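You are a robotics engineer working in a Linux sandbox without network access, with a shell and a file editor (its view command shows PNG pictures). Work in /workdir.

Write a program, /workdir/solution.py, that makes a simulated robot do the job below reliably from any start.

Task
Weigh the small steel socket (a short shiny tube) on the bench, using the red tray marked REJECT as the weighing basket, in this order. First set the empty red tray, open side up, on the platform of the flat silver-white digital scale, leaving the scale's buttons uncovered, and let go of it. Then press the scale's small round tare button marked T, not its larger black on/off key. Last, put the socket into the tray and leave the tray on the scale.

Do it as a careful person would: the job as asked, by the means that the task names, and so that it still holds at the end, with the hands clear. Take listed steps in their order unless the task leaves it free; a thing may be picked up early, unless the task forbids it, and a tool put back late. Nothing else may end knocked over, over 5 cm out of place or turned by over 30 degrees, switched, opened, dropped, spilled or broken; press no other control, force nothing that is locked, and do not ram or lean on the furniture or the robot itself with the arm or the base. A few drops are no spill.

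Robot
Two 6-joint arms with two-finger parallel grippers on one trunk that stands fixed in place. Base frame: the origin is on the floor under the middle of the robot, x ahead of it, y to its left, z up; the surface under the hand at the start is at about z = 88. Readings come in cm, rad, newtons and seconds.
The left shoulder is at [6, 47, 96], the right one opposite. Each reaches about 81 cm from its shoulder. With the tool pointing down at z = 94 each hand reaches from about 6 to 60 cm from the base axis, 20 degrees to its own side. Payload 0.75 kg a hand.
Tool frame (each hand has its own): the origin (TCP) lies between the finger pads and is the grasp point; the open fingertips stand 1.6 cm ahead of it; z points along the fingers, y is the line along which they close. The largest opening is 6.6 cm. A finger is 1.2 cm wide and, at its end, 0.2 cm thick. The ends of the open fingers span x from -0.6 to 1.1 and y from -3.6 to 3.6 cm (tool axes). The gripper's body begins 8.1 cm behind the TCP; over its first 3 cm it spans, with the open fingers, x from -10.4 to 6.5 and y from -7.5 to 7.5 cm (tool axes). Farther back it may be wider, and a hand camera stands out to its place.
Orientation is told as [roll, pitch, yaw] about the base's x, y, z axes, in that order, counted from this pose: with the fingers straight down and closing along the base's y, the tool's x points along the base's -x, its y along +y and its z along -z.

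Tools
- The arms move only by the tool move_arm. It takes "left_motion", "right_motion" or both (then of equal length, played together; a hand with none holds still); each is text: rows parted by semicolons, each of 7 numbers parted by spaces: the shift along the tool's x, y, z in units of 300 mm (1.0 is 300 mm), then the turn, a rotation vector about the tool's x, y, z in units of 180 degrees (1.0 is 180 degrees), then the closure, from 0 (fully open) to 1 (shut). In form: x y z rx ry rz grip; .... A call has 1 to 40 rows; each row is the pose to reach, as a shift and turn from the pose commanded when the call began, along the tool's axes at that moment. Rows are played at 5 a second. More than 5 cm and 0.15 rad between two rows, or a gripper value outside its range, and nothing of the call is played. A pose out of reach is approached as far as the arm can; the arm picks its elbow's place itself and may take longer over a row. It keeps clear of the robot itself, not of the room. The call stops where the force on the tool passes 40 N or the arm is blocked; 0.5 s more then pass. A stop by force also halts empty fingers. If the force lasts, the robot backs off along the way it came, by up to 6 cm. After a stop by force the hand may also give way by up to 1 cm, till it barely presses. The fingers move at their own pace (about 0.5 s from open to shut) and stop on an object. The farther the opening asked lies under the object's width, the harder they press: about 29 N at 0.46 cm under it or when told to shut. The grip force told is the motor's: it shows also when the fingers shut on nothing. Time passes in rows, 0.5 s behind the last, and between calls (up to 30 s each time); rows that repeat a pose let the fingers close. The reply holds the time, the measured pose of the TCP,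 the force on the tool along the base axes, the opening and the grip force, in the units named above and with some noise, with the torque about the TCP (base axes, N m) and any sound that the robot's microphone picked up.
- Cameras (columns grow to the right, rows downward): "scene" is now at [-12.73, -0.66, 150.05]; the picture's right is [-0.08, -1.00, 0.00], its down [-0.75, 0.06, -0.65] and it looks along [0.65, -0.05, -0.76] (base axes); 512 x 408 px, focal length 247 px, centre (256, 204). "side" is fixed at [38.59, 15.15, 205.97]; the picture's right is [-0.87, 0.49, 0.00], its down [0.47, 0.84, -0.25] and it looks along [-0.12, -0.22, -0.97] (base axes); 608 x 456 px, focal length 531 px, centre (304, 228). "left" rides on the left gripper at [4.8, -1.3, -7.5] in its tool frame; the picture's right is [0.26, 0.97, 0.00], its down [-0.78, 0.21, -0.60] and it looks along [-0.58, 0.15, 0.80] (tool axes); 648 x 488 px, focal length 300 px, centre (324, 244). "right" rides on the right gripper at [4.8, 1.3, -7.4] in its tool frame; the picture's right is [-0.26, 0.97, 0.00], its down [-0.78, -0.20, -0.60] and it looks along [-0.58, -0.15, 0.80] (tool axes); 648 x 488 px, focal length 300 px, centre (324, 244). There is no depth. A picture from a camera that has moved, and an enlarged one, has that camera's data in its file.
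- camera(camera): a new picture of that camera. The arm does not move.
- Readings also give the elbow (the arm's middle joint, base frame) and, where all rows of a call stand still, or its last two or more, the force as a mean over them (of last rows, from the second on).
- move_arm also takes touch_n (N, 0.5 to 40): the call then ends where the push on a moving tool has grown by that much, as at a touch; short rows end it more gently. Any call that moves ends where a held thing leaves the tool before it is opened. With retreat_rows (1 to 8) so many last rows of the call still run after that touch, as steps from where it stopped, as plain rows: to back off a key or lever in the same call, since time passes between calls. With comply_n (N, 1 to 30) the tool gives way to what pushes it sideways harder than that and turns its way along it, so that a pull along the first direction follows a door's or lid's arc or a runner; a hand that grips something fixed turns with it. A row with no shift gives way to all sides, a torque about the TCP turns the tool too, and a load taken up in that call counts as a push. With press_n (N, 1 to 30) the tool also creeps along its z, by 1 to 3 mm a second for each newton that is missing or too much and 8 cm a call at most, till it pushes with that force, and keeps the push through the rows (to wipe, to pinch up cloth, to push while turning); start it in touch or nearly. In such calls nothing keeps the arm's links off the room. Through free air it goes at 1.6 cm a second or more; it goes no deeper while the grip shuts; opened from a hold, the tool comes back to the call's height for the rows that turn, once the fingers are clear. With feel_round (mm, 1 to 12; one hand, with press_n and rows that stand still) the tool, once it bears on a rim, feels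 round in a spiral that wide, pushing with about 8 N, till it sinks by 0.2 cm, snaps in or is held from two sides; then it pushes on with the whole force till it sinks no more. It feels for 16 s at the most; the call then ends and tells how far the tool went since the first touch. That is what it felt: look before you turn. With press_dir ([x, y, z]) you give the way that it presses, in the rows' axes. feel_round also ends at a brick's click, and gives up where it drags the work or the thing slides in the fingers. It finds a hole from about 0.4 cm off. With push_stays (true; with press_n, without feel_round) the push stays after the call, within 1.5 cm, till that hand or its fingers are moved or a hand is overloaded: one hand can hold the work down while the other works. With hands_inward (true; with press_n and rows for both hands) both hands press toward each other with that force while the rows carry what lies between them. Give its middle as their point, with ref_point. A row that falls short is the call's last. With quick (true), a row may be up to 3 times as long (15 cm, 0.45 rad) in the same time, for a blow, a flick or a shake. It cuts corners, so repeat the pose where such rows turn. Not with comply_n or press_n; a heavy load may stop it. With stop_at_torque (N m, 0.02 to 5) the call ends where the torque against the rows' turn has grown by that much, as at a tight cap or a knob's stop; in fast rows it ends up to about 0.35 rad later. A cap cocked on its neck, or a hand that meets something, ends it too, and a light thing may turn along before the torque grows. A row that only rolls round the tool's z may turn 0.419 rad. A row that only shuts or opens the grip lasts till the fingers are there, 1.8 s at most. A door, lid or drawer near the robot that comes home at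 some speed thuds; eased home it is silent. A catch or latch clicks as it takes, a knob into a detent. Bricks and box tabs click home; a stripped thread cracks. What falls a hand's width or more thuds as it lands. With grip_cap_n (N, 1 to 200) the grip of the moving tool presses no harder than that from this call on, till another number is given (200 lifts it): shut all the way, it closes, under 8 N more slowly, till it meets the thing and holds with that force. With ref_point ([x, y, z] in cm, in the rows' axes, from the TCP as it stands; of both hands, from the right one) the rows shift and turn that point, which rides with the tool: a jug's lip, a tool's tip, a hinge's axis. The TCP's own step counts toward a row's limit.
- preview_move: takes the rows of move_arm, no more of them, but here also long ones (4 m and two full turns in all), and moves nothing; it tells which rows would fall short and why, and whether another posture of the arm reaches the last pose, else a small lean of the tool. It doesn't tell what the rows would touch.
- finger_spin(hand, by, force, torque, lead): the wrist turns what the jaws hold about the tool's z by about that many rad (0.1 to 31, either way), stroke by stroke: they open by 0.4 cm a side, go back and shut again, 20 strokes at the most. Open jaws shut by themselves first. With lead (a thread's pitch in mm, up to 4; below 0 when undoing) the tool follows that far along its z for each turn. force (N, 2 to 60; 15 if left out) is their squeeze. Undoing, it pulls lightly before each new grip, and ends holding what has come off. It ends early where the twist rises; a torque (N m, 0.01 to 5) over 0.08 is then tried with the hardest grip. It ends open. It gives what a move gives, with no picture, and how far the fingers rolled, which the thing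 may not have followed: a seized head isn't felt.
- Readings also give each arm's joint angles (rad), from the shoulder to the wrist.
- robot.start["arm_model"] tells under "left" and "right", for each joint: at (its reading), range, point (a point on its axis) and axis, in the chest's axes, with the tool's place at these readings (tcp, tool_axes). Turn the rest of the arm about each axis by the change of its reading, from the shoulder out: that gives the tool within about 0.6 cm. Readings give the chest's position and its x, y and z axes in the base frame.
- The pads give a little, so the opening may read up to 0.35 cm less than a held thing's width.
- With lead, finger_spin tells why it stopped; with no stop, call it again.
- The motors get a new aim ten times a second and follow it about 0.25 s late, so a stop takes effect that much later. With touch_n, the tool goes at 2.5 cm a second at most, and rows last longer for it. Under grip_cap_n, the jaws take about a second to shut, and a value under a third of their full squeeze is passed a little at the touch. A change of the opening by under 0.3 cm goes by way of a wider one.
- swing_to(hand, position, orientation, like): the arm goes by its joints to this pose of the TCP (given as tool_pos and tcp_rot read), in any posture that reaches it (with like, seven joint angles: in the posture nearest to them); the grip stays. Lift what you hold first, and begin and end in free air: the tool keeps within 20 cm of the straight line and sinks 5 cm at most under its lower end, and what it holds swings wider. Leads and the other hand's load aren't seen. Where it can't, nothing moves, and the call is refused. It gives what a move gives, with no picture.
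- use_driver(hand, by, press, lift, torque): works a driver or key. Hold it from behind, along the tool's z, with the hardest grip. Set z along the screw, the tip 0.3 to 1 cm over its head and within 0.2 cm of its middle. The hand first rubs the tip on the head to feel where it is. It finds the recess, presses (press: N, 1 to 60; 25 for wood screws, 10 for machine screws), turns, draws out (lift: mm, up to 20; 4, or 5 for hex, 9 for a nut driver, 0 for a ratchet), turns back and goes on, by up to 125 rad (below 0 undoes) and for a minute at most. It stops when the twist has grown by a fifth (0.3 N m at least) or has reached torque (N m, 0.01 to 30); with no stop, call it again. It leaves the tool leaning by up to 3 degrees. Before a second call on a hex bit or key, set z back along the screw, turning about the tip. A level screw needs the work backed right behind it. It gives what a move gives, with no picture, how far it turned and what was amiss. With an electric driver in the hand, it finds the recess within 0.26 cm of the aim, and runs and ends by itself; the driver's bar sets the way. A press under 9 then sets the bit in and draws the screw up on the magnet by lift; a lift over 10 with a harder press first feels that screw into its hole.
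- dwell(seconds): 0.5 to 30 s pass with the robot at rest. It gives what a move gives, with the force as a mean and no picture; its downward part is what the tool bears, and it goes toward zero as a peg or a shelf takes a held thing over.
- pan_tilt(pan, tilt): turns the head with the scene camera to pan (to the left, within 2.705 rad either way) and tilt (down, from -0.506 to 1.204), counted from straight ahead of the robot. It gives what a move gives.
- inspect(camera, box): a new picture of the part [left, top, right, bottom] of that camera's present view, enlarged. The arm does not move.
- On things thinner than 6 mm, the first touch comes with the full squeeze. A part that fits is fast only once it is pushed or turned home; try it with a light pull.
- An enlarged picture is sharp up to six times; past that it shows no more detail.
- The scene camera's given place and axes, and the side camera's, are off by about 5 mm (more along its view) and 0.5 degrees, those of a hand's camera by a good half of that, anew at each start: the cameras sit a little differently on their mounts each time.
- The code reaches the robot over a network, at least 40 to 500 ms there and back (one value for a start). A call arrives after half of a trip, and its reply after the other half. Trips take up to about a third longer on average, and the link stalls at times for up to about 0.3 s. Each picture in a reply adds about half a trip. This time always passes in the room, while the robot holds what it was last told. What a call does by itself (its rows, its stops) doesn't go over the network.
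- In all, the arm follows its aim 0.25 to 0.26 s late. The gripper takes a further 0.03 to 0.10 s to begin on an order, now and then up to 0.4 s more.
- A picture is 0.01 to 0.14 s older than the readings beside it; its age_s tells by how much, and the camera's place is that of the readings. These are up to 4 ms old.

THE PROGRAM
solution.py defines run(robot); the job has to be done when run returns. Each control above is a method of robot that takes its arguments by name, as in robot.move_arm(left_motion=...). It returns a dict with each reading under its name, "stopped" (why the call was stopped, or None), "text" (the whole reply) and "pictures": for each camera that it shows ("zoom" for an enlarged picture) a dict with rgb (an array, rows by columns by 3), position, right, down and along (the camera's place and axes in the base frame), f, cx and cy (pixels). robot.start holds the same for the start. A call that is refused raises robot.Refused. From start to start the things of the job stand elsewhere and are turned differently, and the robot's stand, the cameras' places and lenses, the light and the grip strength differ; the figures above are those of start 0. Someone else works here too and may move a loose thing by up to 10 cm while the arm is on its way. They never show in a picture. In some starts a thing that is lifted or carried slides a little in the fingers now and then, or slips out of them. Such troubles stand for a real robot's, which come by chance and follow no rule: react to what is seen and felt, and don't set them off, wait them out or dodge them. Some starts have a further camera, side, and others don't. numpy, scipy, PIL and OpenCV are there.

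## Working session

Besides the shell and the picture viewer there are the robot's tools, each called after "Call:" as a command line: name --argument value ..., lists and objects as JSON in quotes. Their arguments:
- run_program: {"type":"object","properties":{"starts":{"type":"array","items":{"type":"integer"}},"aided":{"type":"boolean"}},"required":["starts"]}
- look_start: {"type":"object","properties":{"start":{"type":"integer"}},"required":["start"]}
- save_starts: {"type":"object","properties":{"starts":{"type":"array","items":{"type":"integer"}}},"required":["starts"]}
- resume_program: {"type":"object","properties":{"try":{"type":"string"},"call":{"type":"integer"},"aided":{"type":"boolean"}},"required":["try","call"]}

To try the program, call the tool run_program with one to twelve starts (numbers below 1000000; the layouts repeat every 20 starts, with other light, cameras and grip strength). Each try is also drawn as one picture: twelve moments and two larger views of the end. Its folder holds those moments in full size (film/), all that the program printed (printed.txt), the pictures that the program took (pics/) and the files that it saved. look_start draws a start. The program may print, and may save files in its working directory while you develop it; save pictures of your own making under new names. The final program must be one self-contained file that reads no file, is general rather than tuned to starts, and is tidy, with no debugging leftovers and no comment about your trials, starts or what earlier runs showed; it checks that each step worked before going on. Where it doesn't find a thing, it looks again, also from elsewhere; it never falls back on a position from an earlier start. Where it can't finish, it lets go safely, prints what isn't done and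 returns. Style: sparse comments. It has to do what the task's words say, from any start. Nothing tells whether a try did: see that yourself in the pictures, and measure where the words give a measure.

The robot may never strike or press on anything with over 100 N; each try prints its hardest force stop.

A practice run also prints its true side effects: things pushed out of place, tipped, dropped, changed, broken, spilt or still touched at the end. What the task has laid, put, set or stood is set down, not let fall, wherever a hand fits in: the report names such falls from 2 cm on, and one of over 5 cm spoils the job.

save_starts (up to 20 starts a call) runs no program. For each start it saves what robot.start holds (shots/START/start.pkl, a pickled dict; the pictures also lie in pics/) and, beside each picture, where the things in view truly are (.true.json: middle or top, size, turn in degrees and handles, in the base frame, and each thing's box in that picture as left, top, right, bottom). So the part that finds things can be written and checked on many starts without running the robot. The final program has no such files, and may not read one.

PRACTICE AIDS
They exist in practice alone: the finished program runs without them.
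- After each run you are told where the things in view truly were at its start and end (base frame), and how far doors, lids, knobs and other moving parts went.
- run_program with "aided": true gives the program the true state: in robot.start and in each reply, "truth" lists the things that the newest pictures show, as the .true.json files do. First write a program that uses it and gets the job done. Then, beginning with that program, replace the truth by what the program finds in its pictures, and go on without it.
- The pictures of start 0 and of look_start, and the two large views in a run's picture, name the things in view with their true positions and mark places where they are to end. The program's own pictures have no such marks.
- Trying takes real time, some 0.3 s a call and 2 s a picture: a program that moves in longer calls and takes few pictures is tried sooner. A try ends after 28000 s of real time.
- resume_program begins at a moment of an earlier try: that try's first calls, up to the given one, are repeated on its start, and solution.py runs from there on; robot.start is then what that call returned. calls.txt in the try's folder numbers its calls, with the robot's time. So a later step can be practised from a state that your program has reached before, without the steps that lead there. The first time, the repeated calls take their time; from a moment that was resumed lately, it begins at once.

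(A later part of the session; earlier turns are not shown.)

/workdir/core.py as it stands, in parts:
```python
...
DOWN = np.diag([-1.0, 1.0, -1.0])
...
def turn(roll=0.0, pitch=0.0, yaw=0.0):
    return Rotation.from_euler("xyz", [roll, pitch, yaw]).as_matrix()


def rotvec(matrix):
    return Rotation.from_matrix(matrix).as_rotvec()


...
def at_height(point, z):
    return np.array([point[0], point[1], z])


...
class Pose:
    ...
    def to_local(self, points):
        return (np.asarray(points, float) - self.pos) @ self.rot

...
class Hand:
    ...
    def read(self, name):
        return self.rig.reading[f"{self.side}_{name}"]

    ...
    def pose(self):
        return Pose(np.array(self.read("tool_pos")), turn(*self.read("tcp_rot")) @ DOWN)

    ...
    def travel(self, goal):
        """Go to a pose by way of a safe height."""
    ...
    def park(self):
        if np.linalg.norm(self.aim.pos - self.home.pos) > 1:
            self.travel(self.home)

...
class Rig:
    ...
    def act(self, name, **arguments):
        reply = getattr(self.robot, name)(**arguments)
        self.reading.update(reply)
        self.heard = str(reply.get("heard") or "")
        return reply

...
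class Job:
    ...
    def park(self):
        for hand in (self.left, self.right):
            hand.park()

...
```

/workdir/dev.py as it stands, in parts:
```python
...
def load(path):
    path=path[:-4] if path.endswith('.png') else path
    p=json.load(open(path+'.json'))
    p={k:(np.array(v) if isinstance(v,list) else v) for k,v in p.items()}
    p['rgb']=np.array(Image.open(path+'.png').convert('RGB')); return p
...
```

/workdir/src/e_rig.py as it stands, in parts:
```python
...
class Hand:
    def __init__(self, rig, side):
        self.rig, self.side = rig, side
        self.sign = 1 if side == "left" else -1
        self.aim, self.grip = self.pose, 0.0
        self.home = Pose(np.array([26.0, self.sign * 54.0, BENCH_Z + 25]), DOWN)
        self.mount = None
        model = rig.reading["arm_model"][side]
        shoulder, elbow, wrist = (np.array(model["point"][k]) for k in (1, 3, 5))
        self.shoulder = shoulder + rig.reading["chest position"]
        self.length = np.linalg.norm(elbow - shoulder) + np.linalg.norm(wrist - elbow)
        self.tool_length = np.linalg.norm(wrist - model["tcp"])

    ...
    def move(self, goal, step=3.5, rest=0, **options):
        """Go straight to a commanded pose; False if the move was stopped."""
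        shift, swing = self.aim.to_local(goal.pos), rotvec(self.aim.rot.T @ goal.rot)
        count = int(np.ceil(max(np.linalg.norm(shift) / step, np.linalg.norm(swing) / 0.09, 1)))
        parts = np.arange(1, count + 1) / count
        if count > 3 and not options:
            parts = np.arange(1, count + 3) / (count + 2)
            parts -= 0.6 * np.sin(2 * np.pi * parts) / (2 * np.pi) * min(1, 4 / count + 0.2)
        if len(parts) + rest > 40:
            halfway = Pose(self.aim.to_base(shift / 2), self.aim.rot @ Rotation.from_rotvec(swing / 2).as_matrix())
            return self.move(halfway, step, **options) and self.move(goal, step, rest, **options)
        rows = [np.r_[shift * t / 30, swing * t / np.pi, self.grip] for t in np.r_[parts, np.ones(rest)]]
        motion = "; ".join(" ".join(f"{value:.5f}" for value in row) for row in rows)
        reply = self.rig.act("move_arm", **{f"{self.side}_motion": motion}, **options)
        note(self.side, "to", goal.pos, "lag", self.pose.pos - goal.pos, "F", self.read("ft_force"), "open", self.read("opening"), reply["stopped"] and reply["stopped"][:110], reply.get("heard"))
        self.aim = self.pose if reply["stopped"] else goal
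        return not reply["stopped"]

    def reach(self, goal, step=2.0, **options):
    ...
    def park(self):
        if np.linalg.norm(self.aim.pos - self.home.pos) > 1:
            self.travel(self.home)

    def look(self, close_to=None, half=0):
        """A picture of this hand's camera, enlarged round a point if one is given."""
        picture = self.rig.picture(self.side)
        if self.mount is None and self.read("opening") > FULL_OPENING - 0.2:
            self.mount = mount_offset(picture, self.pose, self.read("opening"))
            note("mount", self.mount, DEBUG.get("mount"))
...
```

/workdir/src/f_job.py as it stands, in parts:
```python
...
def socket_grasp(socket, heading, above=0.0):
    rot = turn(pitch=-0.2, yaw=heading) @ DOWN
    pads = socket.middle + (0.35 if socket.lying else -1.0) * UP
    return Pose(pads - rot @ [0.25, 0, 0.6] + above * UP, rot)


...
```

```bash
cd /workdir && cat src/b_tray.py src/c_scale.py; cat build.py devwrap.txt x_lie.py brief.py li.py; ls runs runs/009_start26
```

```text
# ---- Seeing the tray. Its pose is that of the middle of its rim. ----

def largest_patch(mask):
    labels, count = ndimage.label(ndimage.binary_opening(mask))
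    if count == 0:
        return labels > 0
    return labels == 1 + np.bincount(labels.ravel())[1:].argmax()


def convex_outline(mask):
    """The pixels of a mask's border that lie on its convex hull, and which of them face down."""
    hull = np.zeros(mask.shape, np.uint8)
    if mask.any():
        cv2.fillConvexPoly(hull, cv2.convexHull(np.argwhere(mask)[:, ::-1].astype(np.int32)), 1)
    border = mask & ~ndimage.binary_erosion(mask, border_value=1)
    border &= ~ndimage.binary_erosion(hull, iterations=3, border_value=1)
    rows, cols = np.nonzero(border)
    rise, across = np.gradient(ndimage.gaussian_filter(hull.astype(float), 4))
    faces_down = -rise[rows, cols] > 0.6 * np.abs(across[rows, cols])
    return np.c_[cols, rows].astype(float)[::2], faces_down[::2]


def off_rim(picture, pixels, tray):
    return box_distance(picture.on_plane(pixels, tray), TRAY_HALF, TRAY_CORNER)


def off_silhouette(picture, pixels, tray):
    foot = box_distance(picture.on_plane(pixels, tray, -TRAY_HEIGHT), TRAY_FOOT_HALF, TRAY_CORNER)
    return np.minimum(off_rim(picture, pixels, tray), foot)


def rim_points():
    """Points round the rim's outer edge and their outward normals, side by side."""
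    straight = TRAY_HALF - TRAY_CORNER
    bend = np.radians([30, 10] + [0] * 26 + [10, 30]) * np.repeat([-1, 1], 15)
    normals = np.c_[np.cos(bend), np.sin(bend), np.zeros(30)]
    along = np.clip(np.linspace(-1.16, 1.16, 30), -1, 1) * straight
    points = np.c_[np.full(30, straight), along, np.zeros(30)] + TRAY_CORNER * normals
    quarters = [turn(yaw=k * np.pi / 2).T for k in range(4)]
    return np.vstack([points @ q for q in quarters]), np.vstack([normals @ q for q in quarters])


def spot_tray(picture):
    """A rough pose from the largest red patch within reach."""
    grid = ground_grid((40, 0), (30, 70), 0.5, BENCH_Z + TRAY_HEIGHT / 2)
    patch = largest_patch(picture.sample(picture.red().astype(np.float32), grid) > 0.5)
    if patch.sum() * 0.25 < TRAY_HALF ** 2:
        return None
    centre, _, degrees = cv2.minAreaRect(grid[patch][:, :2].astype(np.float32))
    return Pose(at_height(centre, BENCH_Z + TRAY_HEIGHT), turn(yaw=wrap(np.radians(degrees), np.pi / 2)))


def fit_tray(picture, guess):
    """The tray's full pose in an enlarged scene picture, or None if its rim is not there."""
    red = largest_patch(picture.red())
    if red.sum() < 3000:
        return None
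    light = np.percentile(picture.gray[red], 90)
    shade = np.clip(np.where(red, picture.gray, 0) / light, 0.4, None)

    def refit(pose, misses, scale):
        def residuals(change):
            return np.r_[misses(pose.nudged(change)), 0.1 * scale * change[:3], scale * change[3:]]
        return pose.nudged(robust_fit(residuals, 6, scale))

    # The scale mirrors the near wall, so on that side only the lit rim is trusted.
    far, down = convex_outline(red)
    far = far[~down]
    near, down = convex_outline(largest_patch(cv2.GaussianBlur(shade, (0, 0), 1) > 0.75))
    near = near[down]
    pose = guess
    for scale in (1.5, 0.3):
        pose = refit(pose, lambda p: np.r_[off_silhouette(picture, far, p), off_rim(picture, near, p)], scale)

    outer, normals = rim_points()
    points, normals = np.r_[outer, outer - TRAY_RIM * normals], np.r_[-normals, normals]
    inset = np.repeat([0.0, TRAY_RIM], len(outer))
    for reach in (0.9, 0.5):
        pixels, rise = picture.edges(shade, pose.to_base(points), normals @ pose.rot.T, reach, 0.1)
        seen = rise > 0.1
        pose = refit(pose, lambda p: off_rim(picture, pixels[seen], p) + inset[seen], 0.08)
    good = seen & (np.abs(off_rim(picture, pixels, pose) + inset) < 0.15)
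    sides = good.reshape(2, 4, -1).any(0).sum(1)
    DEBUG.update(pixels=pixels, good=good, outline=np.r_[far, near], sides=sides, rms=np.median(np.abs(off_rim(picture, pixels, pose) + inset)[good]))
    if sides.min() < 3 or sides.sum() < 65 or pose.tilt > 0.6:
        return None
    return Pose(pose.pos, pose.rot @ turn(yaw=wrap(pose.yaw, np.pi / 2) - pose.yaw))


def fit_wall(picture, tray):
    """The tray, shifted sideways and turned so that its left wall lies where a hand's camera sees it."""
    pixels, _ = convex_outline(largest_patch(picture.red()))
    local = picture.on_plane(pixels, tray)
    pixels = pixels[(picture.rays(pixels)[:, 2] < 0) & (np.abs(local[:, 0]) < 8) & (np.abs(local[:, 1] - TRAY_HALF) < 5)]
    if len(pixels) < 25:
        return None
    middle = np.array([0, TRAY_HALF, 0])

    def moved(change):
        rot = turn(yaw=change[1]) @ tray.rot
        return Pose(tray.to_base(middle + [0, change[0], 0]) - rot @ middle, rot)

    change = robust_fit(lambda c: np.r_[off_silhouette(picture, pixels, moved(c)), 0.05 * c[0], c[1]], 2, 0.2)
    fits = np.abs(off_silhouette(picture, pixels, moved(change))) < 0.2
    DEBUG.update(outline=pixels, change=change, fits=fits.mean())
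    return moved(change) if fits.mean() > 0.6 and abs(change[1]) < 0.25 else None


# ---- Seeing the scale. Its pose is that of the middle of its top, x away from the buttons. ----

def disc(radius):
    size = 2 * int(radius) + 1
    return cv2.getStructuringElement(cv2.MORPH_ELLIPSE, (size, size))


def peaks(score, grid, spacing, count, floor=-np.inf):
    score, found = score.copy(), []
    while len(found) < count and score.max() > floor:
        found.append(grid[np.unravel_index(score.argmax(), score.shape)])
        score[np.linalg.norm(grid - found[-1], axis=-1) < spacing] = -np.inf
    return found


def spot_scale(picture):
    """The middles of the palest scale-sized patches within reach."""
    grid = ground_grid((40, 0), (30, 70), 0.5, SCALE_TOP)
    pale = np.nan_to_num(picture.sample(picture.rgb.min(-1), grid))
    return peaks(ndimage.uniform_filter(pale, 44, mode="constant"), grid, 20, 5)


def dark_discs(picture, near, half):
    """Pixel and diameter of each round dark spot of a button's size at the height of the scale."""
    step = 0.06
    grid = ground_grid(near, (half, half), step, TARE_TOP)
    view = np.nan_to_num(picture.sample(picture.rgb[..., 0], grid))
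    ground = cv2.morphologyEx(view, cv2.MORPH_CLOSE, np.ones((int(3.4 / step),) * 2, np.uint8))
    found = []
    for darkness in (0.55, 0.45, 0.65, 0.35):
        spots = cv2.morphologyEx((view < darkness * ground).astype(np.uint8), cv2.MORPH_CLOSE, disc(0.2 / step))
        spots = ndimage.binary_fill_holes(spots).astype(np.uint8)
        labels, _ = ndimage.label(cv2.morphologyEx(spots, cv2.MORPH_OPEN, disc(0.5 / step)))
        for number, box in enumerate(ndimage.find_objects(labels), 1):
            points = grid[box][labels[box] == number]
            middle, diameter = points.mean(0), 2 * step * np.sqrt(len(points) / np.pi)
            is_round = np.linalg.norm(points - middle, axis=1).max() < 0.65 * diameter
            if is_round and 1.5 < diameter < 2.8 and all(np.linalg.norm(middle - m) > 1 for m, _ in found):
                found.append((middle, diameter))
    return [(picture.project(middle), diameter) for middle, diameter in found]


def fit_scale(picture, near):
    """The scale's pose from its pair of buttons, the smaller on the right; None if they are not there."""
    spots = dark_discs(picture, near, 22)
    DEBUG.update(spots=spots)
    best, best_light = None, 0.0
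    for (tare, tare_size), (key, key_size) in itertools.permutations(spots, 2):
        tare, key = picture.on_level(tare, SCALE_TOP + 0.15), picture.on_level(key, SCALE_TOP + 0.35)
        gap = np.linalg.norm(key - tare)
        if abs(gap - BUTTON_GAP) > 0.6 or tare_size > 2.1 or key_size < max(2.05, 1.12 * tare_size):
            continue
        rot = turn(yaw=np.arctan2(tare[0] - key[0], key[1] - tare[1]))
        scale = Pose(at_height((tare + key) / 2 - BUTTON_ROW * rot[:, 0], SCALE_TOP), rot)
        strip = scale.to_base(ground_grid((BUTTON_ROW - 2.2, 0), (0.5, 10), 0.5, 0))
        light = np.percentile(np.nan_to_num(picture.sample(picture.rgb[..., 0], strip)), 20)
        if light > max(best_light, 0.35 * np.percentile(picture.gray, 90)):
            best, best_light = scale, light
            DEBUG.update(gap=gap, sizes=(tare_size, key_size), light=light)
    return best


def tare_button(scale):
    return at_height(scale.to_base([BUTTON_ROW, -BUTTON_GAP / 2, 0]), TARE_TOP)
import glob,sys,re
src=''.join(open(f).read() for f in sorted(glob.glob('/workdir/src/*.py')))
open('/workdir/core.py','w').write(src+open('/workdir/devwrap.txt').read())
if __name__=='__main__':
    if sys.argv[1]=='dev': out=open('/workdir/core.py').read()+(open(sys.argv[2]).read() if len(sys.argv)>2 else '')
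    else: out=''.join(l for l in src.splitlines(True) if not re.match(r'\s*(note\(|DEBUG[.\[])',l))
    compile(out,'solution.py','exec'); open('/workdir/solution.py','w').write(out)

DEBUG={}
import pickle as _pk, traceback as _tb
_OUT=[]; _LOG=[]; _CLOCK=[0]
def note(*a):
    with np.printoptions(precision=2,suppress=True,linewidth=300):
        def f(x):
            if isinstance(x,(float,np.floating)): return f'{x:.2f}'
            if isinstance(x,Socket): return f'<{x.stance[0]} {x.middle} y{np.degrees(x.yaw):.0f} z{x.size:.3f} s{x.score:.2f}>'
            if isinstance(x,(list,tuple)): return '('+' '.join(map(f,x))+')'
            return str(x)
        _OUT.append(f'{_CLOCK[0]:.0f}s #{len(_LOG)-1} '+' '.join(map(f,a)))
class _Rec:
    def __init__(s,robot):
        s._r=robot; s.start=robot.start; s.Refused=robot.Refused; s.known={t['name']:t for t in robot.start.get('truth',[])}; s.last=robot.start
    def __getattr__(s,name):
        def call(**kw):
            r=getattr(s._r,name)(**kw)
            if 'clock' in r: _CLOCK[0]=r['clock']
            if 'left_tool_pos' in r: s.last=r
            for t in r.get('truth',[]): s.known[t['name']]=t
            for p in r.get('pictures',{}).values():
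                _LOG.append((kw.get('camera','')+':'+'>'.join(f.name for f in _tb.extract_stack()[-6:-1]),p,dict(s.known),{k:v for k,v in s.last.items() if k not in('pictures','truth','text')}))
            return r
        return call
_run=run
def run(robot):
    try: _run(_Rec(robot))
    finally:
        open('out.txt','w').write('\n'.join(_OUT)+'\n'); _pk.dump(_LOG,open('log.pkl','wb'))

def _truth(rec): 
    t=rec.known['socket']; return np.array(t['centre']),t['tilt'],t['yaw']
def _run(rec):
    job=Job(rec); rig=job.rig; hand=job.right
    job.park(); rig.turn_head(*HEAD_VIEWS[0]); hand.look()
    c,tilt,yaw=_truth(rec); top=c+1.4*UP
    rig.scene(top,12)
    SZ=1.07**np.arange(-3,4)
    rot=turn(pitch=-0.2,yaw=0.3)@DOWN
    def grasp(top,above=0.): return Pose(top-rot@[0.25,0,0.6]+(above-1.0)*UP,rot)
    hand.grip=1-4.6/FULL_OPENING
    hand.travel(grasp(top,9))
    for half,above in((5,4.5),(3,1.5),(2.5,0),(2.5,0)):
        p=hand.look(top,half+1); f=find_sockets(p,top,half,sizes=SZ); note('sight',f[:2],f[0].ranged(p))
        top=f[0].ranged(p).middle
        hand.reach(grasp(top,above),rest=2)
    hand.set_opening(0)
    hand.rise(6)
    dest=np.array([40.,-50.,0])
    hand.move(Pose(at_height(dest,hand.aim.pos[2]),turn(pitch=-0.2,roll=0.5,yaw=float(np.round(c[0]*7))%1.5-0.3)@DOWN),step=2)
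    hand.move(hand.aim.shifted(-3*UP))
    hand.set_opening(6.6); hand.rise(8); hand.park()
    rec.dwell(seconds=3)
    rig.scene()
    c,tilt,yaw=_truth(rec); note('truth',rec.known['socket'])
    rig.scene(c+[3,-4,0],12); rig.scene(c,6)
    for yaw in(0.3,1.4):
        rot=turn(pitch=-0.2,yaw=yaw)@DOWN
        for above in(12,7,3.5):
            try: hand.travel(grasp(c,above))
            except Failure: continue
            hand.look(c,6 if above>8 else 4)
    hand.park(); note('truth',rec.known['socket'])
import sys,re,glob
# brief.py run-prefix : the lines that tell of trouble or margins
for d in sorted(glob.glob(f'runs/{sys.argv[1]}*'),key=lambda d:int(d.split('start')[1])):
    L=open(d+'/out.txt').read().splitlines(); o=[]
    F=max(sum(float(x)**2 for x in m.group(1).split())**.5 for l in L if (m:=re.search(r' F \((.*?)\)',l)))
    for l in L:
        t=l.split(' ',2); b=t[2]
        if b.startswith('placed?'): 
            x=re.sub(r'\s+',' ',b[8:]); 
            if not o or not o[-1].startswith('P') and not o[-1].startswith('T'): o.append('P'+x)
        elif b.startswith(('NO SIGHT','OUT OF','tray None','wall False','tare None','mount None')): o.append(f'!{t[1]} '+b[:60].split('<')[0].strip())
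        elif b.startswith('sight'): o.append(re.search(r'<(\w).* s([\d.]+)>',b).expand(r'\1\2'))
        elif b.startswith(('on bench?','in tray?')): o.append(b[:2]+re.search(r'<(\w).* s([\d.]+)>(.*)',b).expand(r':\1\2\3'))
        elif b.startswith('heading'): o.append('h'+b[8:-3])
        elif b.startswith('set down'): o.append('down'+b[11:])
        elif b.startswith('gaps'): o.append(re.sub(r'\s+',' ',b))
        elif 'stopped in' in b and 'as much as was asked' not in b: o.append(f'!{t[1]} STOP '+b.split('stopped in')[1][:80])
        elif b.endswith('click'): o.append('T')
        elif not b.endswith('None') and ' to [' in b: o.append(f'!{t[1]} heard '+b[-30:])
    print(d[5:],f'Fmax {F:.0f}|',' | '.join(o))
import sys,pickle,numpy as np,glob
from PIL import Image, ImageDraw
# li.py cols width run:idx,idx ...
cols,w=int(sys.argv[1]),int(sys.argv[2]); ims=[]
for a in sys.argv[3:]:
    run,tags=a.split(':'); L=pickle.load(open(f'runs/{run}/log.pkl','rb'))
    for t in tags.split(','):
        ims.append((run+' #'+t,L[int(t)][1]['rgb']))
h=int(w*0.78); im=Image.new('RGB',(w*cols,h*((len(ims)+cols-1)//cols)))
for k,(n,a) in enumerate(ims):
    a=Image.fromarray(np.asarray(a,np.uint8)); s=min(w/a.width,h/a.height); a=a.resize((int(a.width*s),int(a.height*s)),Image.LANCZOS)
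    ImageDraw.Draw(a).text((3,3),n,fill=(255,255,0)); im.paste(a,(w*(k%cols),h*(k//cols)))
im.save('pics/m.png')
runs:
002_start0
003_start0
004_start11
004_start13
004_start2
005_start11
005_start13
005_start2
006_start13
006_start2
007_start0
007_start12
007_start14
007_start18
007_start19
007_start3
007_start5
007_start7
008_start11
008_start16
008_start3
008_start9
009_start20
009_start21
009_start24
009_start25
009_start26
009_start27
009_start28
009_start30

runs/009_start26:
calls.txt
film
film.png
log.pkl
out.txt
pics
printed.txt
solution.py
```

```bash
cd /workdir && head -c 1500 runs/009_start26/calls.txt; echo; grep -n -i "stop" runs/009_start26/calls.txt | cut -c1-400 | head; python3 - <<'E'
import pickle
L=pickle.load(open('runs/009_start26/log.pkl','rb'))
seen=set()
for e in L:
    s=e[3].get('stopped')
    if s and s not in seen: seen.add(s); print(s)
print(L[53][3].keys())
E
grep -h "stopped in" runs/*/out.txt | sed 's/.*stopped in row [0-9]* //' | cut -c1-130 | sort | uniq -c; cat runs/009_start26/printed.txt
```

```text
1 3.2 s move_arm
2 6.9 s move_arm
3 8.1 s pan_tilt
4 8.2 s camera
5 8.5 s camera
6 8.8 s camera
7 9.0 s camera
8 9.2 s inspect
9 9.6 s camera
10 9.8 s inspect
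11 10.2 s camera
12 10.4 s inspect
13 13.3 s move_arm
14 14.4 s move_arm
15 14.5 s inspect
16 14.9 s camera
17 16.2 s move_arm
18 16.4 s inspect
19 16.7 s camera
20 19.5 s move_arm
21 19.7 s inspect
22 21.7 s move_arm
23 21.8 s inspect
24 24.7 s move_arm
25 24.8 s inspect
26 26.4 s move_arm
27 26.6 s inspect
28 30.4 s move_arm
29 30.6 s inspect
30 35.2 s move_arm
31 35.3 s inspect
32 35.6 s inspect
33 37.4 s move_arm
34 37.5 s inspect
35 40.1 s move_arm
36 40.3 s inspect
37 42.7 s move_arm
38 45.0 s move_arm
39 49.0 s move_arm
40 49.1 s camera
41 49.4 s inspect
42 49.7 s camera
43 49.9 s inspect
44 53.8 s move_arm
45 54.9 s move_arm
46 55.0 s camera
47 55.2 s inspect
48 56.6 s move_arm
49 56.8 s camera
50 57.0 s inspect
51 58.1 s move_arm
52 58.3 s camera
53 58.5 s inspect
54 59.5 s move_arm
55 61.5 s move_arm
56 63.6 s move_arm
57 64.8 s move_arm
58 68.4 s move_arm
59 68.5 s camera
60 68.7 s inspect
61 69.1 s camera
62 69.3 s inspect
63 69.8 s inspect
64 72.4 s inspect
65 73.1 s inspect
66 73.9 s inspect
67 74.7 s inspect
68 75.5 s inspect
69 76.3 s inspect
70 77.1 s inspect
71 80.7 s move_arm
72 81.7 s move_arm
73 81.9 s camera
74 82.1 s inspect
75 84.0 s move_arm
76 84.2 s camera
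77 84.4 s inspect
78 85.7 s move_arm
79 85.8 s camera
80 86.1 s inspect
81 88.3 s move_arm
82 88.5 s camera
83 88.7 s inspect
84 90.9 s mov
dict_keys(['stopped', 'clock', 'left_tool_pos', 'left_tcp_rot', 'left_ft_force', 'left_wrist_torque', 'left_opening', 'left_gripper_force', 'left_joint angles', 'left_elbow', 'right_tool_pos', 'right_tcp_rot', 'right_ft_force', 'right_wrist_torque', 'right_opening', 'right_gripper_force', 'right_joint angles', 'right_elbow', "right joints allow a turn about the tool's z of", 'chest position', 'chest axes', 'head pan, tilt'])
      1 (left hand): the force on the tool changed by as much as was asked; the commanded pose now lies on the row's line, as far along as
      9 (right hand): the force on the tool changed by as much as was asked; the commanded pose now  None
      2 (right hand): the force on the tool changed by as much as was asked; the commanded pose now l None
     14 (right hand): the force on the tool changed by as much as was asked; the commanded pose now l click
      6 (right hand): the force on the tool changed by as much as was asked; the commanded pose now lies on the row's line, as far along a
      4 (right hand): the force on the tool passed its limit at 40 N (the readings are from after the None
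      1 (right hand): the force on the tool passed its limit at 42 N (the readings are from after the None
      1 (right hand): the force on the tool passed its limit at 50 N (the readings are from after the stop); the commanded pose is now the
      1 (right hand): the force on the tool passed its limit at 57 N (the readings are from after the None
      1 (right hand): the force on the tool passed its limit at 60 N (the readings are from after the None
      1 (right hand): the held thing left the tool; the commanded pose is now the measured one None
Done: the tray is on the scale, the scale was tared and the socket is in the tray.
```

```bash
cd /workdir && grep -h "stopped in" runs/*/out.txt | sed 's/.*stopped in row [0-9]* //' | awk '{print length($0) " " $0}' | sort -rn | head -4; cat > x_sync.py <<'E'

def _run(rec):
    job=Job(rec); rig=job.rig; hand=job.right
    job.park()
    def show(tag):
        p=hand.pose
        print(tag,'lag',(p.pos-hand.aim.pos).round(2),'rot',np.degrees(rotvec(p.rot@hand.aim.rot.T)).round(1),np.round(hand.read('joint angles'),2))
    show('home')
    print(rec.preview_move(right_motion='0 0 0 0 0 0 0')['text'])
    print(rec.preview_move(right_motion='0 0 2.5 0 0 0 0')['text'])
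    A=Pose(np.array([45.,-40,100]),turn(pitch=-0.2,yaw=0.3)@DOWN)
    hand.travel(A); show('A'); hand.park(); show('home')
    for k in range(3):
        hand.grip=1
        hand.travel(Pose(np.array([22.,-54,93]),DOWN)); show('above')
        shift=hand.aim.to_local([22,-54,88.])
        rows='; '.join(f'0 0 {shift[2]*t/30/12:.5f} 0 0 0 1' for t in range(1,13))
        r=rig.act('move_arm',right_motion=rows,touch_n=5+4*k)
        print(r['text'] if k==0 else r['stopped']); hand.aim=hand.pose
        hand.park(); show('home after stop')
        hand.travel(A); show('A'); hand.park(); show('home')
    try:
        r=rig.act('swing_to',hand='right',position=list(hand.home.pos),orientation=[0,0,0])
        print(r['text']); show('swung')
    except rec.Refused as e: print('refused',e)
    hand.travel(A); show('A'); hand.park(); show('home')
E
python3 build.py dev x_sync.py
```

```text
147 (right hand): the force on the tool changed by as much as was asked; the commanded pose now lies on the row's line, as far along as the tool got []
147 (right hand): the force on the tool changed by as much as was asked; the commanded pose now lies on the row's line, as far along as the tool got []
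147 (right hand): the force on the tool changed by as much as was asked; the commanded pose now lies on the row's line, as far along as the tool got []
147 (right hand): the force on the tool changed by as much as was asked; the commanded pose now lies on the row's line, as far along as the tool got []
```

Call:
run_program --starts '[0]'

```text
start 0: the program ran to its end; ended at 70 s after 36 calls; force stops 0; side effects: none; picture: runs/010_start0/film.png
truly, at the start (base frame, cm): parts tray middle [35.5, 21.1, 90.5], turned 3.0 degrees; parts scale pan top [34.5, -17.5, 89.8], turned -90.0 degrees; parts scale tare button middle [21.6, -25.3, 89.9], slid to -0.0 (shut 0.0, open 0.2); socket middle [42.2, -51.7, 89.4], turned -105.0 degrees; tester power switch middle [47.4, 39.2, 90.8], turned to 40.0 degrees (shut -40.0, open 40.0); parts scale middle [32.7, -17.5, 88.9], turned -90.0 degrees; scale power key middle [21.6, -9.7, 90.1], slid to -0.0 (shut 0.0, open 0.3); leak test button middle [52.2, 23.0, 94.4], slid to -0.0 (shut 0.0, open 0.3); tester reset button middle [52.2, 18.0, 94.4], slid to -0.0 (shut 0.0, open 0.3); calibration pallet middle [62.8, -32.5, 95.3], turned -90.0 degrees; leak tester lid middle [70.9, 27.0, 98.9], turned to -0.0 degrees (shut 0.0, open 100.0); lid latch middle [60.0, 13.8, 101.2], turned to 0.0 degrees (shut 0.0, open 95.0)
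truly, at the end (base frame, cm): parts tray middle [35.5, 21.1, 90.5], turned 3.0 degrees; parts scale pan top [34.5, -17.5, 89.8], turned -90.0 degrees; parts scale tare button middle [21.6, -25.3, 89.9], slid to -0.0 (shut 0.0, open 0.2); socket middle [42.2, -51.7, 89.4], turned -105.0 degrees; tester power switch middle [47.4, 39.2, 90.8], turned to 40.0 degrees (shut -40.0, open 40.0); cast housing middle [62.8, -65.0, 94.7], turned -90.0 degrees; parts scale middle [32.7, -17.5, 88.9], turned -90.0 degrees; leak test button middle [52.2, 23.0, 94.4], slid to -0.0 (shut 0.0, open 0.3)
truly, parts that move: parts scale tare button slides from 0 (shut) to 2 (open) mm: -0 at the start, -0 to -0 on the way, -0 at the end; tester power switch turns from -40 (shut) to 40 (open) degrees: 40 at the start, 40 to 40 on the way, 40 at the end; scale power key slides from 0 (shut) to 3 (open) mm: -0 at the start, -0 to -0 on the way, -0 at the end; leak test button slides from 0 (shut) to 3 (open) mm: -0 at the start, -0 to -0 on the way, -0 at the end; tester reset button slides from 0 (shut) to 3 (open) mm: -0 at the start, -0 to -0 on the way, -0 at the end; leak tester lid turns from 0 (shut) to 100 (open) degrees: -0 at the start, -0 to -0 on the way, -0 at the end; lid latch turns from 0 (shut) to 95 (open) degrees: 0 at the start, 0 to 0 on the way, 0 at the end; probe carriage slides from 0 (shut) to 90 (open) mm: 0 at the start, 0 to 0 on the way, 0 at the end
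changed by as much as was asked; the commanded pose now lies on the row's line, as far along as the tool got
home after stop lag [-0.16 -0.16 -0.25] rot [0.5 0.4 0.1] [-0.35 -0.46  0.    1.78  0.    1.82 -0.35]
A lag [-0.02 -0.34  0.3 ] rot [ 0.1  0.3 -0.2] [ 0.15  0.01  0.    1.76  0.03  1.18 -0.15]
home lag [ 0.48 -0.11 -0.58] rot [ 0.9  1.5 -0.1] [-0.34 -0.43  0.    1.78  0.01  1.82 -0.34]
above lag [-0.08  0.16  0.39] rot [ 0.4  0.2 -0.2] [-0.41 -0.54  0.    2.5   0.    1.19 -0.41]
stopped in row 11 (right hand): the force on the tool changed by as much as was asked; the commanded pose now lies on the row's line, as far along as the tool got
home after stop lag [-0.27  0.02 -0.3 ] rot [ 0.4  0.4 -0.2] [-0.34 -0.46  0.    1.79  0.    1.82 -0.34]
A lag [ 0.05 -0.18  0.15] rot [-0.2  0.3 -0.2] [ 0.16  0.02  0.    1.76  0.03  1.18 -0.14]
home lag [ 0.28 -0.03 -0.64] rot [0.7 1.8 0.2] [-0.34 -0.43  0.    1.78  0.    1.83 -0.34]
above lag [-0.07 -0.01  0.3 ] rot [0. 0. 0.] [-0.41 -0.54  0.    2.5   0.    1.18 -0.42]
stopped in row 11 (right hand): the force on the tool changed by as much as was asked; the commanded pose now lies on the row's line, as far along as the tool got
home after stop lag [ 0.   -0.1  -0.19] rot [-0.1 -0.3 -0.1] [-0.34 -0.46  0.    1.79  0.    1.81 -0.34]
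A lag [ 0.16 -0.18  0.33] rot [-0.6 -0.1 -0.3] [ 0.16  0.02  0.    1.76  0.02  1.17 -0.14]
home lag [ 0.49  0.11 -0.6 ] rot [-0.   0.6  0.1] [-0.32 -0.44  0.    1.78 -0.    1.81 -0.32]
clock: 62.6
left_tool_pos: [26.16, 54.11, 112.98]
left_tcp_rot: [0.002, 0.004, 0.002]
left_ft_force: [-0.3, 0.6, -0.2]
left_wrist_torque: [-0.01, -0.01, -0.02]
left_opening: 6.59
left_gripper_force: 0.1
left_joint angles: [-0.337, -0.45, 0.0, 1.773, -0.003, 1.82, -0.335]
left_elbow: [-1.3, 44.51, 125.6]
right_tool_pos: [26.17, -53.99, 112.47]
right_tcp_rot: [0.005, 0.021, 0.0]
right_ft_force: [0.4, 1.5, -6.5]
right_wrist_torque: [-0.13, -0.29, -0.03]
right_opening: 0.0
right_gripper_force: 23.0
right_joint angles: [-0.332, -0.443, 0.0, 1.785, -0.003, 1.82, -0.333]
right_elbow: [-1.1, -44.61, 125.7]
chest position: [-0.01, -0.01, 95.98]
chest axes: [[1.0, 0.0, 0.0], [0.0, 1.0, 0.0], [0.0, 0.0, 1.0]]
head pan, tilt: [-0.082, 0.859]
swung lag [ 0.17  0.01 -0.53] rot [ 0.3  1.2 -0. ] [-0.33 -0.44  0.    1.78 -0.    1.82 -0.33]
A lag [-0.09 -0.26  0.03] rot [-0.4  0.2 -0.3] [ 0.16  0.01  0.    1.77  0.02  1.17 -0.14]
home lag [ 0.35 -0.13 -0.68] rot [0.6 1.5 0.1] [-0.34 -0.43  0.    1.78  0.    1.82 -0.34]
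```

```bash
cd /workdir && head -60 runs/010_start0/printed.txt | cut -c1-500
```

```text
home lag [ 0.14 -0.06 -0.33] rot [ 0.6  0.7 -0. ] [-0.34 -0.44  0.    1.78  0.    1.82 -0.34]
every row is in reach
right hand would fall short: row 1 (row 1: the arm can't take that pose from this posture; short by 30.5 cm and 0.0 rad; no clear posture reaches the last pose from here)
A lag [ 0.09 -0.15  0.56] rot [ 0.3 -0.5  0. ] [ 0.16  0.01  0.    1.76  0.03  1.17 -0.15]
home lag [ 0.48 -0.28 -0.38] rot [0.9 0.4 0.1] [-0.35 -0.43  0.    1.77  0.01  1.82 -0.35]
above lag [0.19 0.19 0.1 ] rot [ 0.3 -0.8  0.2] [-0.41 -0.54  0.    2.51  0.01  1.16 -0.42]
clock: 18.0
left_tool_pos: [26.14, 54.12, 112.95]
left_tcp_rot: [0.0, 0.002, 0.003]
left_ft_force: [-1.0, 0.8, -1.0]
left_wrist_torque: [-0.07, -0.08, -0.08]
left_opening: 6.59
left_gripper_force: 0.0
left_joint angles: [-0.339, -0.45, 0.0, 1.775, -0.002, 1.82, -0.335]
left_elbow: [-1.3, 44.39, 125.58]
right_tool_pos: [22.18, -53.86, 89.66]
right_tcp_rot: [0.005, -0.016, 0.002]
right_ft_force: [-1.8, -0.8, -0.6]
right_wrist_torque: [-0.13, -0.31, 0.01]
right_opening: 0.0
right_gripper_force: 22.3
right_joint angles: [-0.412, -0.464, 0.0, 2.592, 0.012, 1.004, -0.421]
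right_elbow: [-1.4, -43.71, 125.49]
right joints allow a turn about the tool's z of: [3.491, -2.618]
chest position: [-0.01, 0.0, 95.98]
chest axes: [[1.0, 0.0, 0.0], [0.0, 1.0, -0.0001], [0.0, 0.0001, 1.0]]
head pan, tilt: [-0.082, 0.859]
stopped in row 11 (right hand): the force on the tool changed by as much as was asked; the commanded pose now lies on the row's line, as far along as the tool got
home after stop lag [-0.16 -0.16 -0.25] rot [0.5 0.4 0.1] [-0.35 -0.46  0.    1.78  0.    1.82 -0.35]
A lag [-0.02 -0.34  0.3 ] rot [ 0.1  0.3 -0.2] [ 0.15  0.01  0.    1.76  0.03  1.18 -0.15]
home lag [ 0.48 -0.11 -0.58] rot [ 0.9  1.5 -0.1] [-0.34 -0.43  0.    1.78  0.01  1.82 -0.34]
above lag [-0.08  0.16  0.39] rot [ 0.4  0.2 -0.2] [-0.41 -0.54  0.    2.5   0.    1.19 -0.41]
stopped in row 11 (right hand): the force on the tool changed by as much as was asked; the commanded pose now lies on the row's line, as far along as the tool got
home after stop lag [-0.27  0.02 -0.3 ] rot [ 0.4  0.4 -0.2] [-0.34 -0.46  0.    1.79  0.    1.82 -0.34]
A lag [ 0.05 -0.18  0.15] rot [-0.2  0.3 -0.2] [ 0.16  0.02  0.    1.76  0.03  1.18 -0.14]
home lag [ 0.28 -0.03 -0.64] rot [0.7 1.8 0.2] [-0.34 -0.43  0.    1.78  0.    1.83 -0.34]
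above lag [-0.07 -0.01  0.3 ] rot [0. 0. 0.] [-0.41 -0.54  0.    2.5   0.    1.18 -0.42]
stopped in row 11 (right hand): the force on the tool changed by as much as was asked; the commanded pose now lies on the row's line, as far along as the tool got
home after stop lag [ 0.   -0.1  -0.19] rot [-0.1 -0.3 -0.1] [-0.34 -0.46  0.    1.79  0.    1.81 -0.34]
A lag [ 0.16 -0.18  0.33] rot [-0.6 -0.1 -0.3] [ 0.16  0.02  0.    1.76  0.02  1.17 -0.14]
home lag [ 0.49  0.11 -0.6 ] rot [-0.   0.6  0.1] [-0.32 -0.44  0.    1.78 -0.    1.81 -0.32]
clock: 62.6
left_tool_pos: [26.16, 54.11, 112.98]
left_tcp_rot: [0.002, 0.004, 0.002]
left_ft_force: [-0.3, 0.6, -0.2]
left_wrist_torque: [-0.01, -0.01, -0.02]
left_opening: 6.59
left_gripper_force: 0.1
left_joint angles: [-0.337, -0.45, 0.0, 1.773, -0.003, 1.82, -0.335]
left_elbow: [-1.3, 44.51, 125.6]
right_tool_pos: [26.17, -53.99, 112.47]
right_tcp_rot: [0.005, 0.021, 0.0]
right_ft_force: [0.4, 1.5, -6.5]
right_wrist_torque: [-0.13, -0.29, -0.03]
right_opening: 0.0
right_gripper_force: 23.0
right_joint angles: [-0.332, -0.443, 0.0, 1.785, -0.003, 1.82, -0.333]
right_elbow: [-1.1, -44.61, 125.7]
chest position: [-0.01, -0.01, 95.98]
chest axes: [[1.0, 0.0, 0.0], [0.0, 1.0, 0.0], [0.0, 0.0, 1.0]]
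```

```bash
cd /workdir && cat > x_sync.py <<'E'

import re
def _run(rec):
    job=Job(rec); rig=job.rig; hand=job.right
    job.park()
    def show(tag):
        p=hand.pose
        fp=[re.findall(r'short by ([\d.]+)',rec.preview_move(right_motion=m+' 0 0 0 0')['text']) for m in('0 0 2.5','-2.5 0 0','0 -2.5 0','-2 0 2','0 -2 2')]
        print(tag,'lag',(p.pos-hand.aim.pos).round(2),'rot',np.degrees(rotvec(p.rot@hand.aim.rot.T)).round(1),fp)
    show('home')
    A=Pose(np.array([45.,-40,100]),turn(pitch=-0.2,yaw=0.3)@DOWN)
    hand.travel(A); hand.park(); show('home')
    r=rig.act('swing_to',hand='right',position=list(hand.home.pos),orientation=[0,0,0],like=hand.read('joint angles')); show('swung')
    r=rig.act('swing_to',hand='right',position=list(hand.home.pos),orientation=[0,0,0],like=hand.read('joint angles')); show('swung')
    hand.travel(A)
    r=rig.act('swing_to',hand='right',position=list(hand.home.pos),orientation=[0,0,0],like=hand.read('joint angles')); hand.aim=hand.home; show('swung from A')
    for k in range(2):
        hand.grip=1
        hand.travel(Pose(np.array([22.,-54,93]),DOWN))
        start=hand.aim
        rows='; '.join(f'0 0 {5*t/30/12:.5f} 0 0 0 1' for t in range(1,13))
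        r=rig.act('move_arm',right_motion=rows,touch_n=5+4*k)
        hand.aim=Pose(at_height(start.pos,hand.pose.pos[2]),start.rot)
        hand.park(); show('home after stop')
E
python3 build.py dev x_sync.py
```

```text
(no output)
```

Call:
run_program --starts '[0]'

```text
start 0: the program ran to its end; ended at 40 s after 52 calls; force stops 0; side effects: none; picture: runs/011_start0/film.png
truly, at the start (base frame, cm): parts tray middle [35.5, 21.1, 90.5], turned 3.0 degrees; parts scale pan top [34.5, -17.5, 89.8], turned -90.0 degrees; parts scale tare button middle [21.6, -25.3, 89.9], slid to -0.0 (shut 0.0, open 0.2); socket middle [42.2, -51.7, 89.4], turned -105.0 degrees; tester power switch middle [47.4, 39.2, 90.8], turned to 40.0 degrees (shut -40.0, open 40.0); parts scale middle [32.7, -17.5, 88.9], turned -90.0 degrees; scale power key middle [21.6, -9.7, 90.1], slid to -0.0 (shut 0.0, open 0.3); leak test button middle [52.2, 23.0, 94.4], slid to -0.0 (shut 0.0, open 0.3); tester reset button middle [52.2, 18.0, 94.4], slid to -0.0 (shut 0.0, open 0.3); calibration pallet middle [62.8, -32.5, 95.3], turned -90.0 degrees; leak tester lid middle [70.9, 27.0, 98.9], turned to -0.0 degrees (shut 0.0, open 100.0); lid latch middle [60.0, 13.8, 101.2], turned to 0.0 degrees (shut 0.0, open 95.0)
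truly, at the end (base frame, cm): parts tray middle [35.5, 21.1, 90.5], turned 3.0 degrees; parts scale pan top [34.5, -17.5, 89.8], turned -90.0 degrees; parts scale tare button middle [21.6, -25.3, 89.9], slid to -0.0 (shut 0.0, open 0.2); socket middle [42.2, -51.7, 89.4], turned -105.0 degrees; tester power switch middle [47.4, 39.2, 90.8], turned to 40.0 degrees (shut -40.0, open 40.0); cast housing middle [62.8, -65.0, 94.7], turned -90.0 degrees; parts scale middle [32.7, -17.5, 88.9], turned -90.0 degrees; leak test button middle [52.2, 23.0, 94.4], slid to -0.0 (shut 0.0, open 0.3)
truly, parts that move: parts scale tare button slides from 0 (shut) to 2 (open) mm: -0 at the start, -0 to -0 on the way, -0 at the end; tester power switch turns from -40 (shut) to 40 (open) degrees: 40 at the start, 40 to 40 on the way, 40 at the end; scale power key slides from 0 (shut) to 3 (open) mm: -0 at the start, -0 to -0 on the way, -0 at the end; leak test button slides from 0 (shut) to 3 (open) mm: -0 at the start, -0 to -0 on the way, -0 at the end; tester reset button slides from 0 (shut) to 3 (open) mm: -0 at the start, -0 to -0 on the way, -0 at the end; leak tester lid turns from 0 (shut) to 100 (open) degrees: -0 at the start, -0 to -0 on the way, -0 at the end; lid latch turns from 0 (shut) to 95 (open) degrees: 0 at the start, 0 to 0 on the way, 0 at the end; probe carriage slides from 0 (shut) to 90 (open) mm: 0 at the start, 0 to 0 on the way, 0 at the end
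home lag [ 0.14 -0.03 -0.33] rot [ 0.6  0.6 -0. ] [['30.5'], ['47.3'], ['38.2'], ['29.5'], ['19.6']]
home lag [ 0.47 -0.26 -0.34] rot [ 1.   0.5 -0.1] [['30.5'], ['47.3'], ['38.2'], ['29.5'], ['19.6']]
swung lag [ 0.38 -0.19 -0.39] rot [ 0.3  1.  -0.2] [['14.1'], ['47.2'], ['38.2'], ['29.6'], ['19.5']]
swung lag [ 0.36 -0.17 -0.41] rot [ 0.3  1.  -0.2] [['14.1'], ['47.2'], ['38.2'], ['29.6'], ['19.5']]
swung from A lag [ 0.5  -0.1  -0.45] rot [0.3 0.9 0.3] [['14.1'], ['47.2'], ['38.2'], ['29.6'], ['19.5']]
home after stop lag [-0.22 -0.03 -0.05] rot [-0.   0.2  0.1] [['13.9'], ['47.4'], ['38.5'], ['29.5'], ['19.3']]
home after stop lag [-0.45  0.19 -0.17] rot [-0.3 -0.6  0.1] [['13.8'], ['47.2'], ['38.2'], ['29.4'], ['19.4']]
```

```bash
cd /workdir && cat runs/011_start0/printed.txt | cut -c1-300; cat runs/011_start0/calls.txt | grep -B1 swing
```

```text
home lag [ 0.14 -0.03 -0.33] rot [ 0.6  0.6 -0. ] [['30.5'], ['47.3'], ['38.2'], ['29.5'], ['19.6']]
home lag [ 0.47 -0.26 -0.34] rot [ 1.   0.5 -0.1] [['30.5'], ['47.3'], ['38.2'], ['29.5'], ['19.6']]
swung lag [ 0.38 -0.19 -0.39] rot [ 0.3  1.  -0.2] [['14.1'], ['47.2'], ['38.2'], ['29.6'], ['19.5']]
swung lag [ 0.36 -0.17 -0.41] rot [ 0.3  1.  -0.2] [['14.1'], ['47.2'], ['38.2'], ['29.6'], ['19.5']]
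swung from A lag [ 0.5  -0.1  -0.45] rot [0.3 0.9 0.3] [['14.1'], ['47.2'], ['38.2'], ['29.6'], ['19.5']]
home after stop lag [-0.22 -0.03 -0.05] rot [-0.   0.2  0.1] [['13.9'], ['47.4'], ['38.5'], ['29.5'], ['19.3']]
home after stop lag [-0.45  0.19 -0.17] rot [-0.3 -0.6  0.1] [['13.8'], ['47.2'], ['38.2'], ['29.4'], ['19.4']]
16 13.9 s preview_move
17 14.8 s swing_to
--
22 15.5 s preview_move
23 16.3 s swing_to
--
30 20.8 s move_arm
31 22.4 s swing_to
```

```bash
cd /workdir && python3 - <<'E'
import re
p='src/e_rig.py'; s=open(p).read()
s=s.replace("""        self.aim, self.grip = self.pose, 0.0
""","""        self.aim, self.grip, self.adrift = self.pose, 0.0, False
""")
s=s.replace("""        self.aim = self.pose if reply["stopped"] else goal
        return not reply["stopped"]
""","""        if reply["stopped"]:
            self.aim, self.adrift = Pose(self.pose.pos, goal.rot if "touch_n" in options else self.pose.rot), True
        else:
            self.aim = goal
        return not reply["stopped"]
""")
s=s.replace("""        if np.linalg.norm(self.aim.pos - self.home.pos) > 1:
            self.travel(self.home)
""","""        if np.linalg.norm(self.aim.pos - self.home.pos) > 1:
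            self.travel(self.home)
        if self.adrift:
            # After a stop the commanded pose is known only roughly; an absolute move sets it anew.
            self.rig.act("swing_to", hand=self.side, position=self.home.pos.tolist(), orientation=[0, 0, 0],
                         like=self.read("joint angles"))
            self.aim, self.adrift = self.home, False
""")
open(p,'w').write(s)
p='src/f_job.py'; s=open(p).read()
s=s.replace("(0.35 if socket.lying else -1.0)","(0.25 if socket.lying else -1.0)")
open(p,'w').write(s)
E
python3 build.py dev
```

```text
(no output)
```

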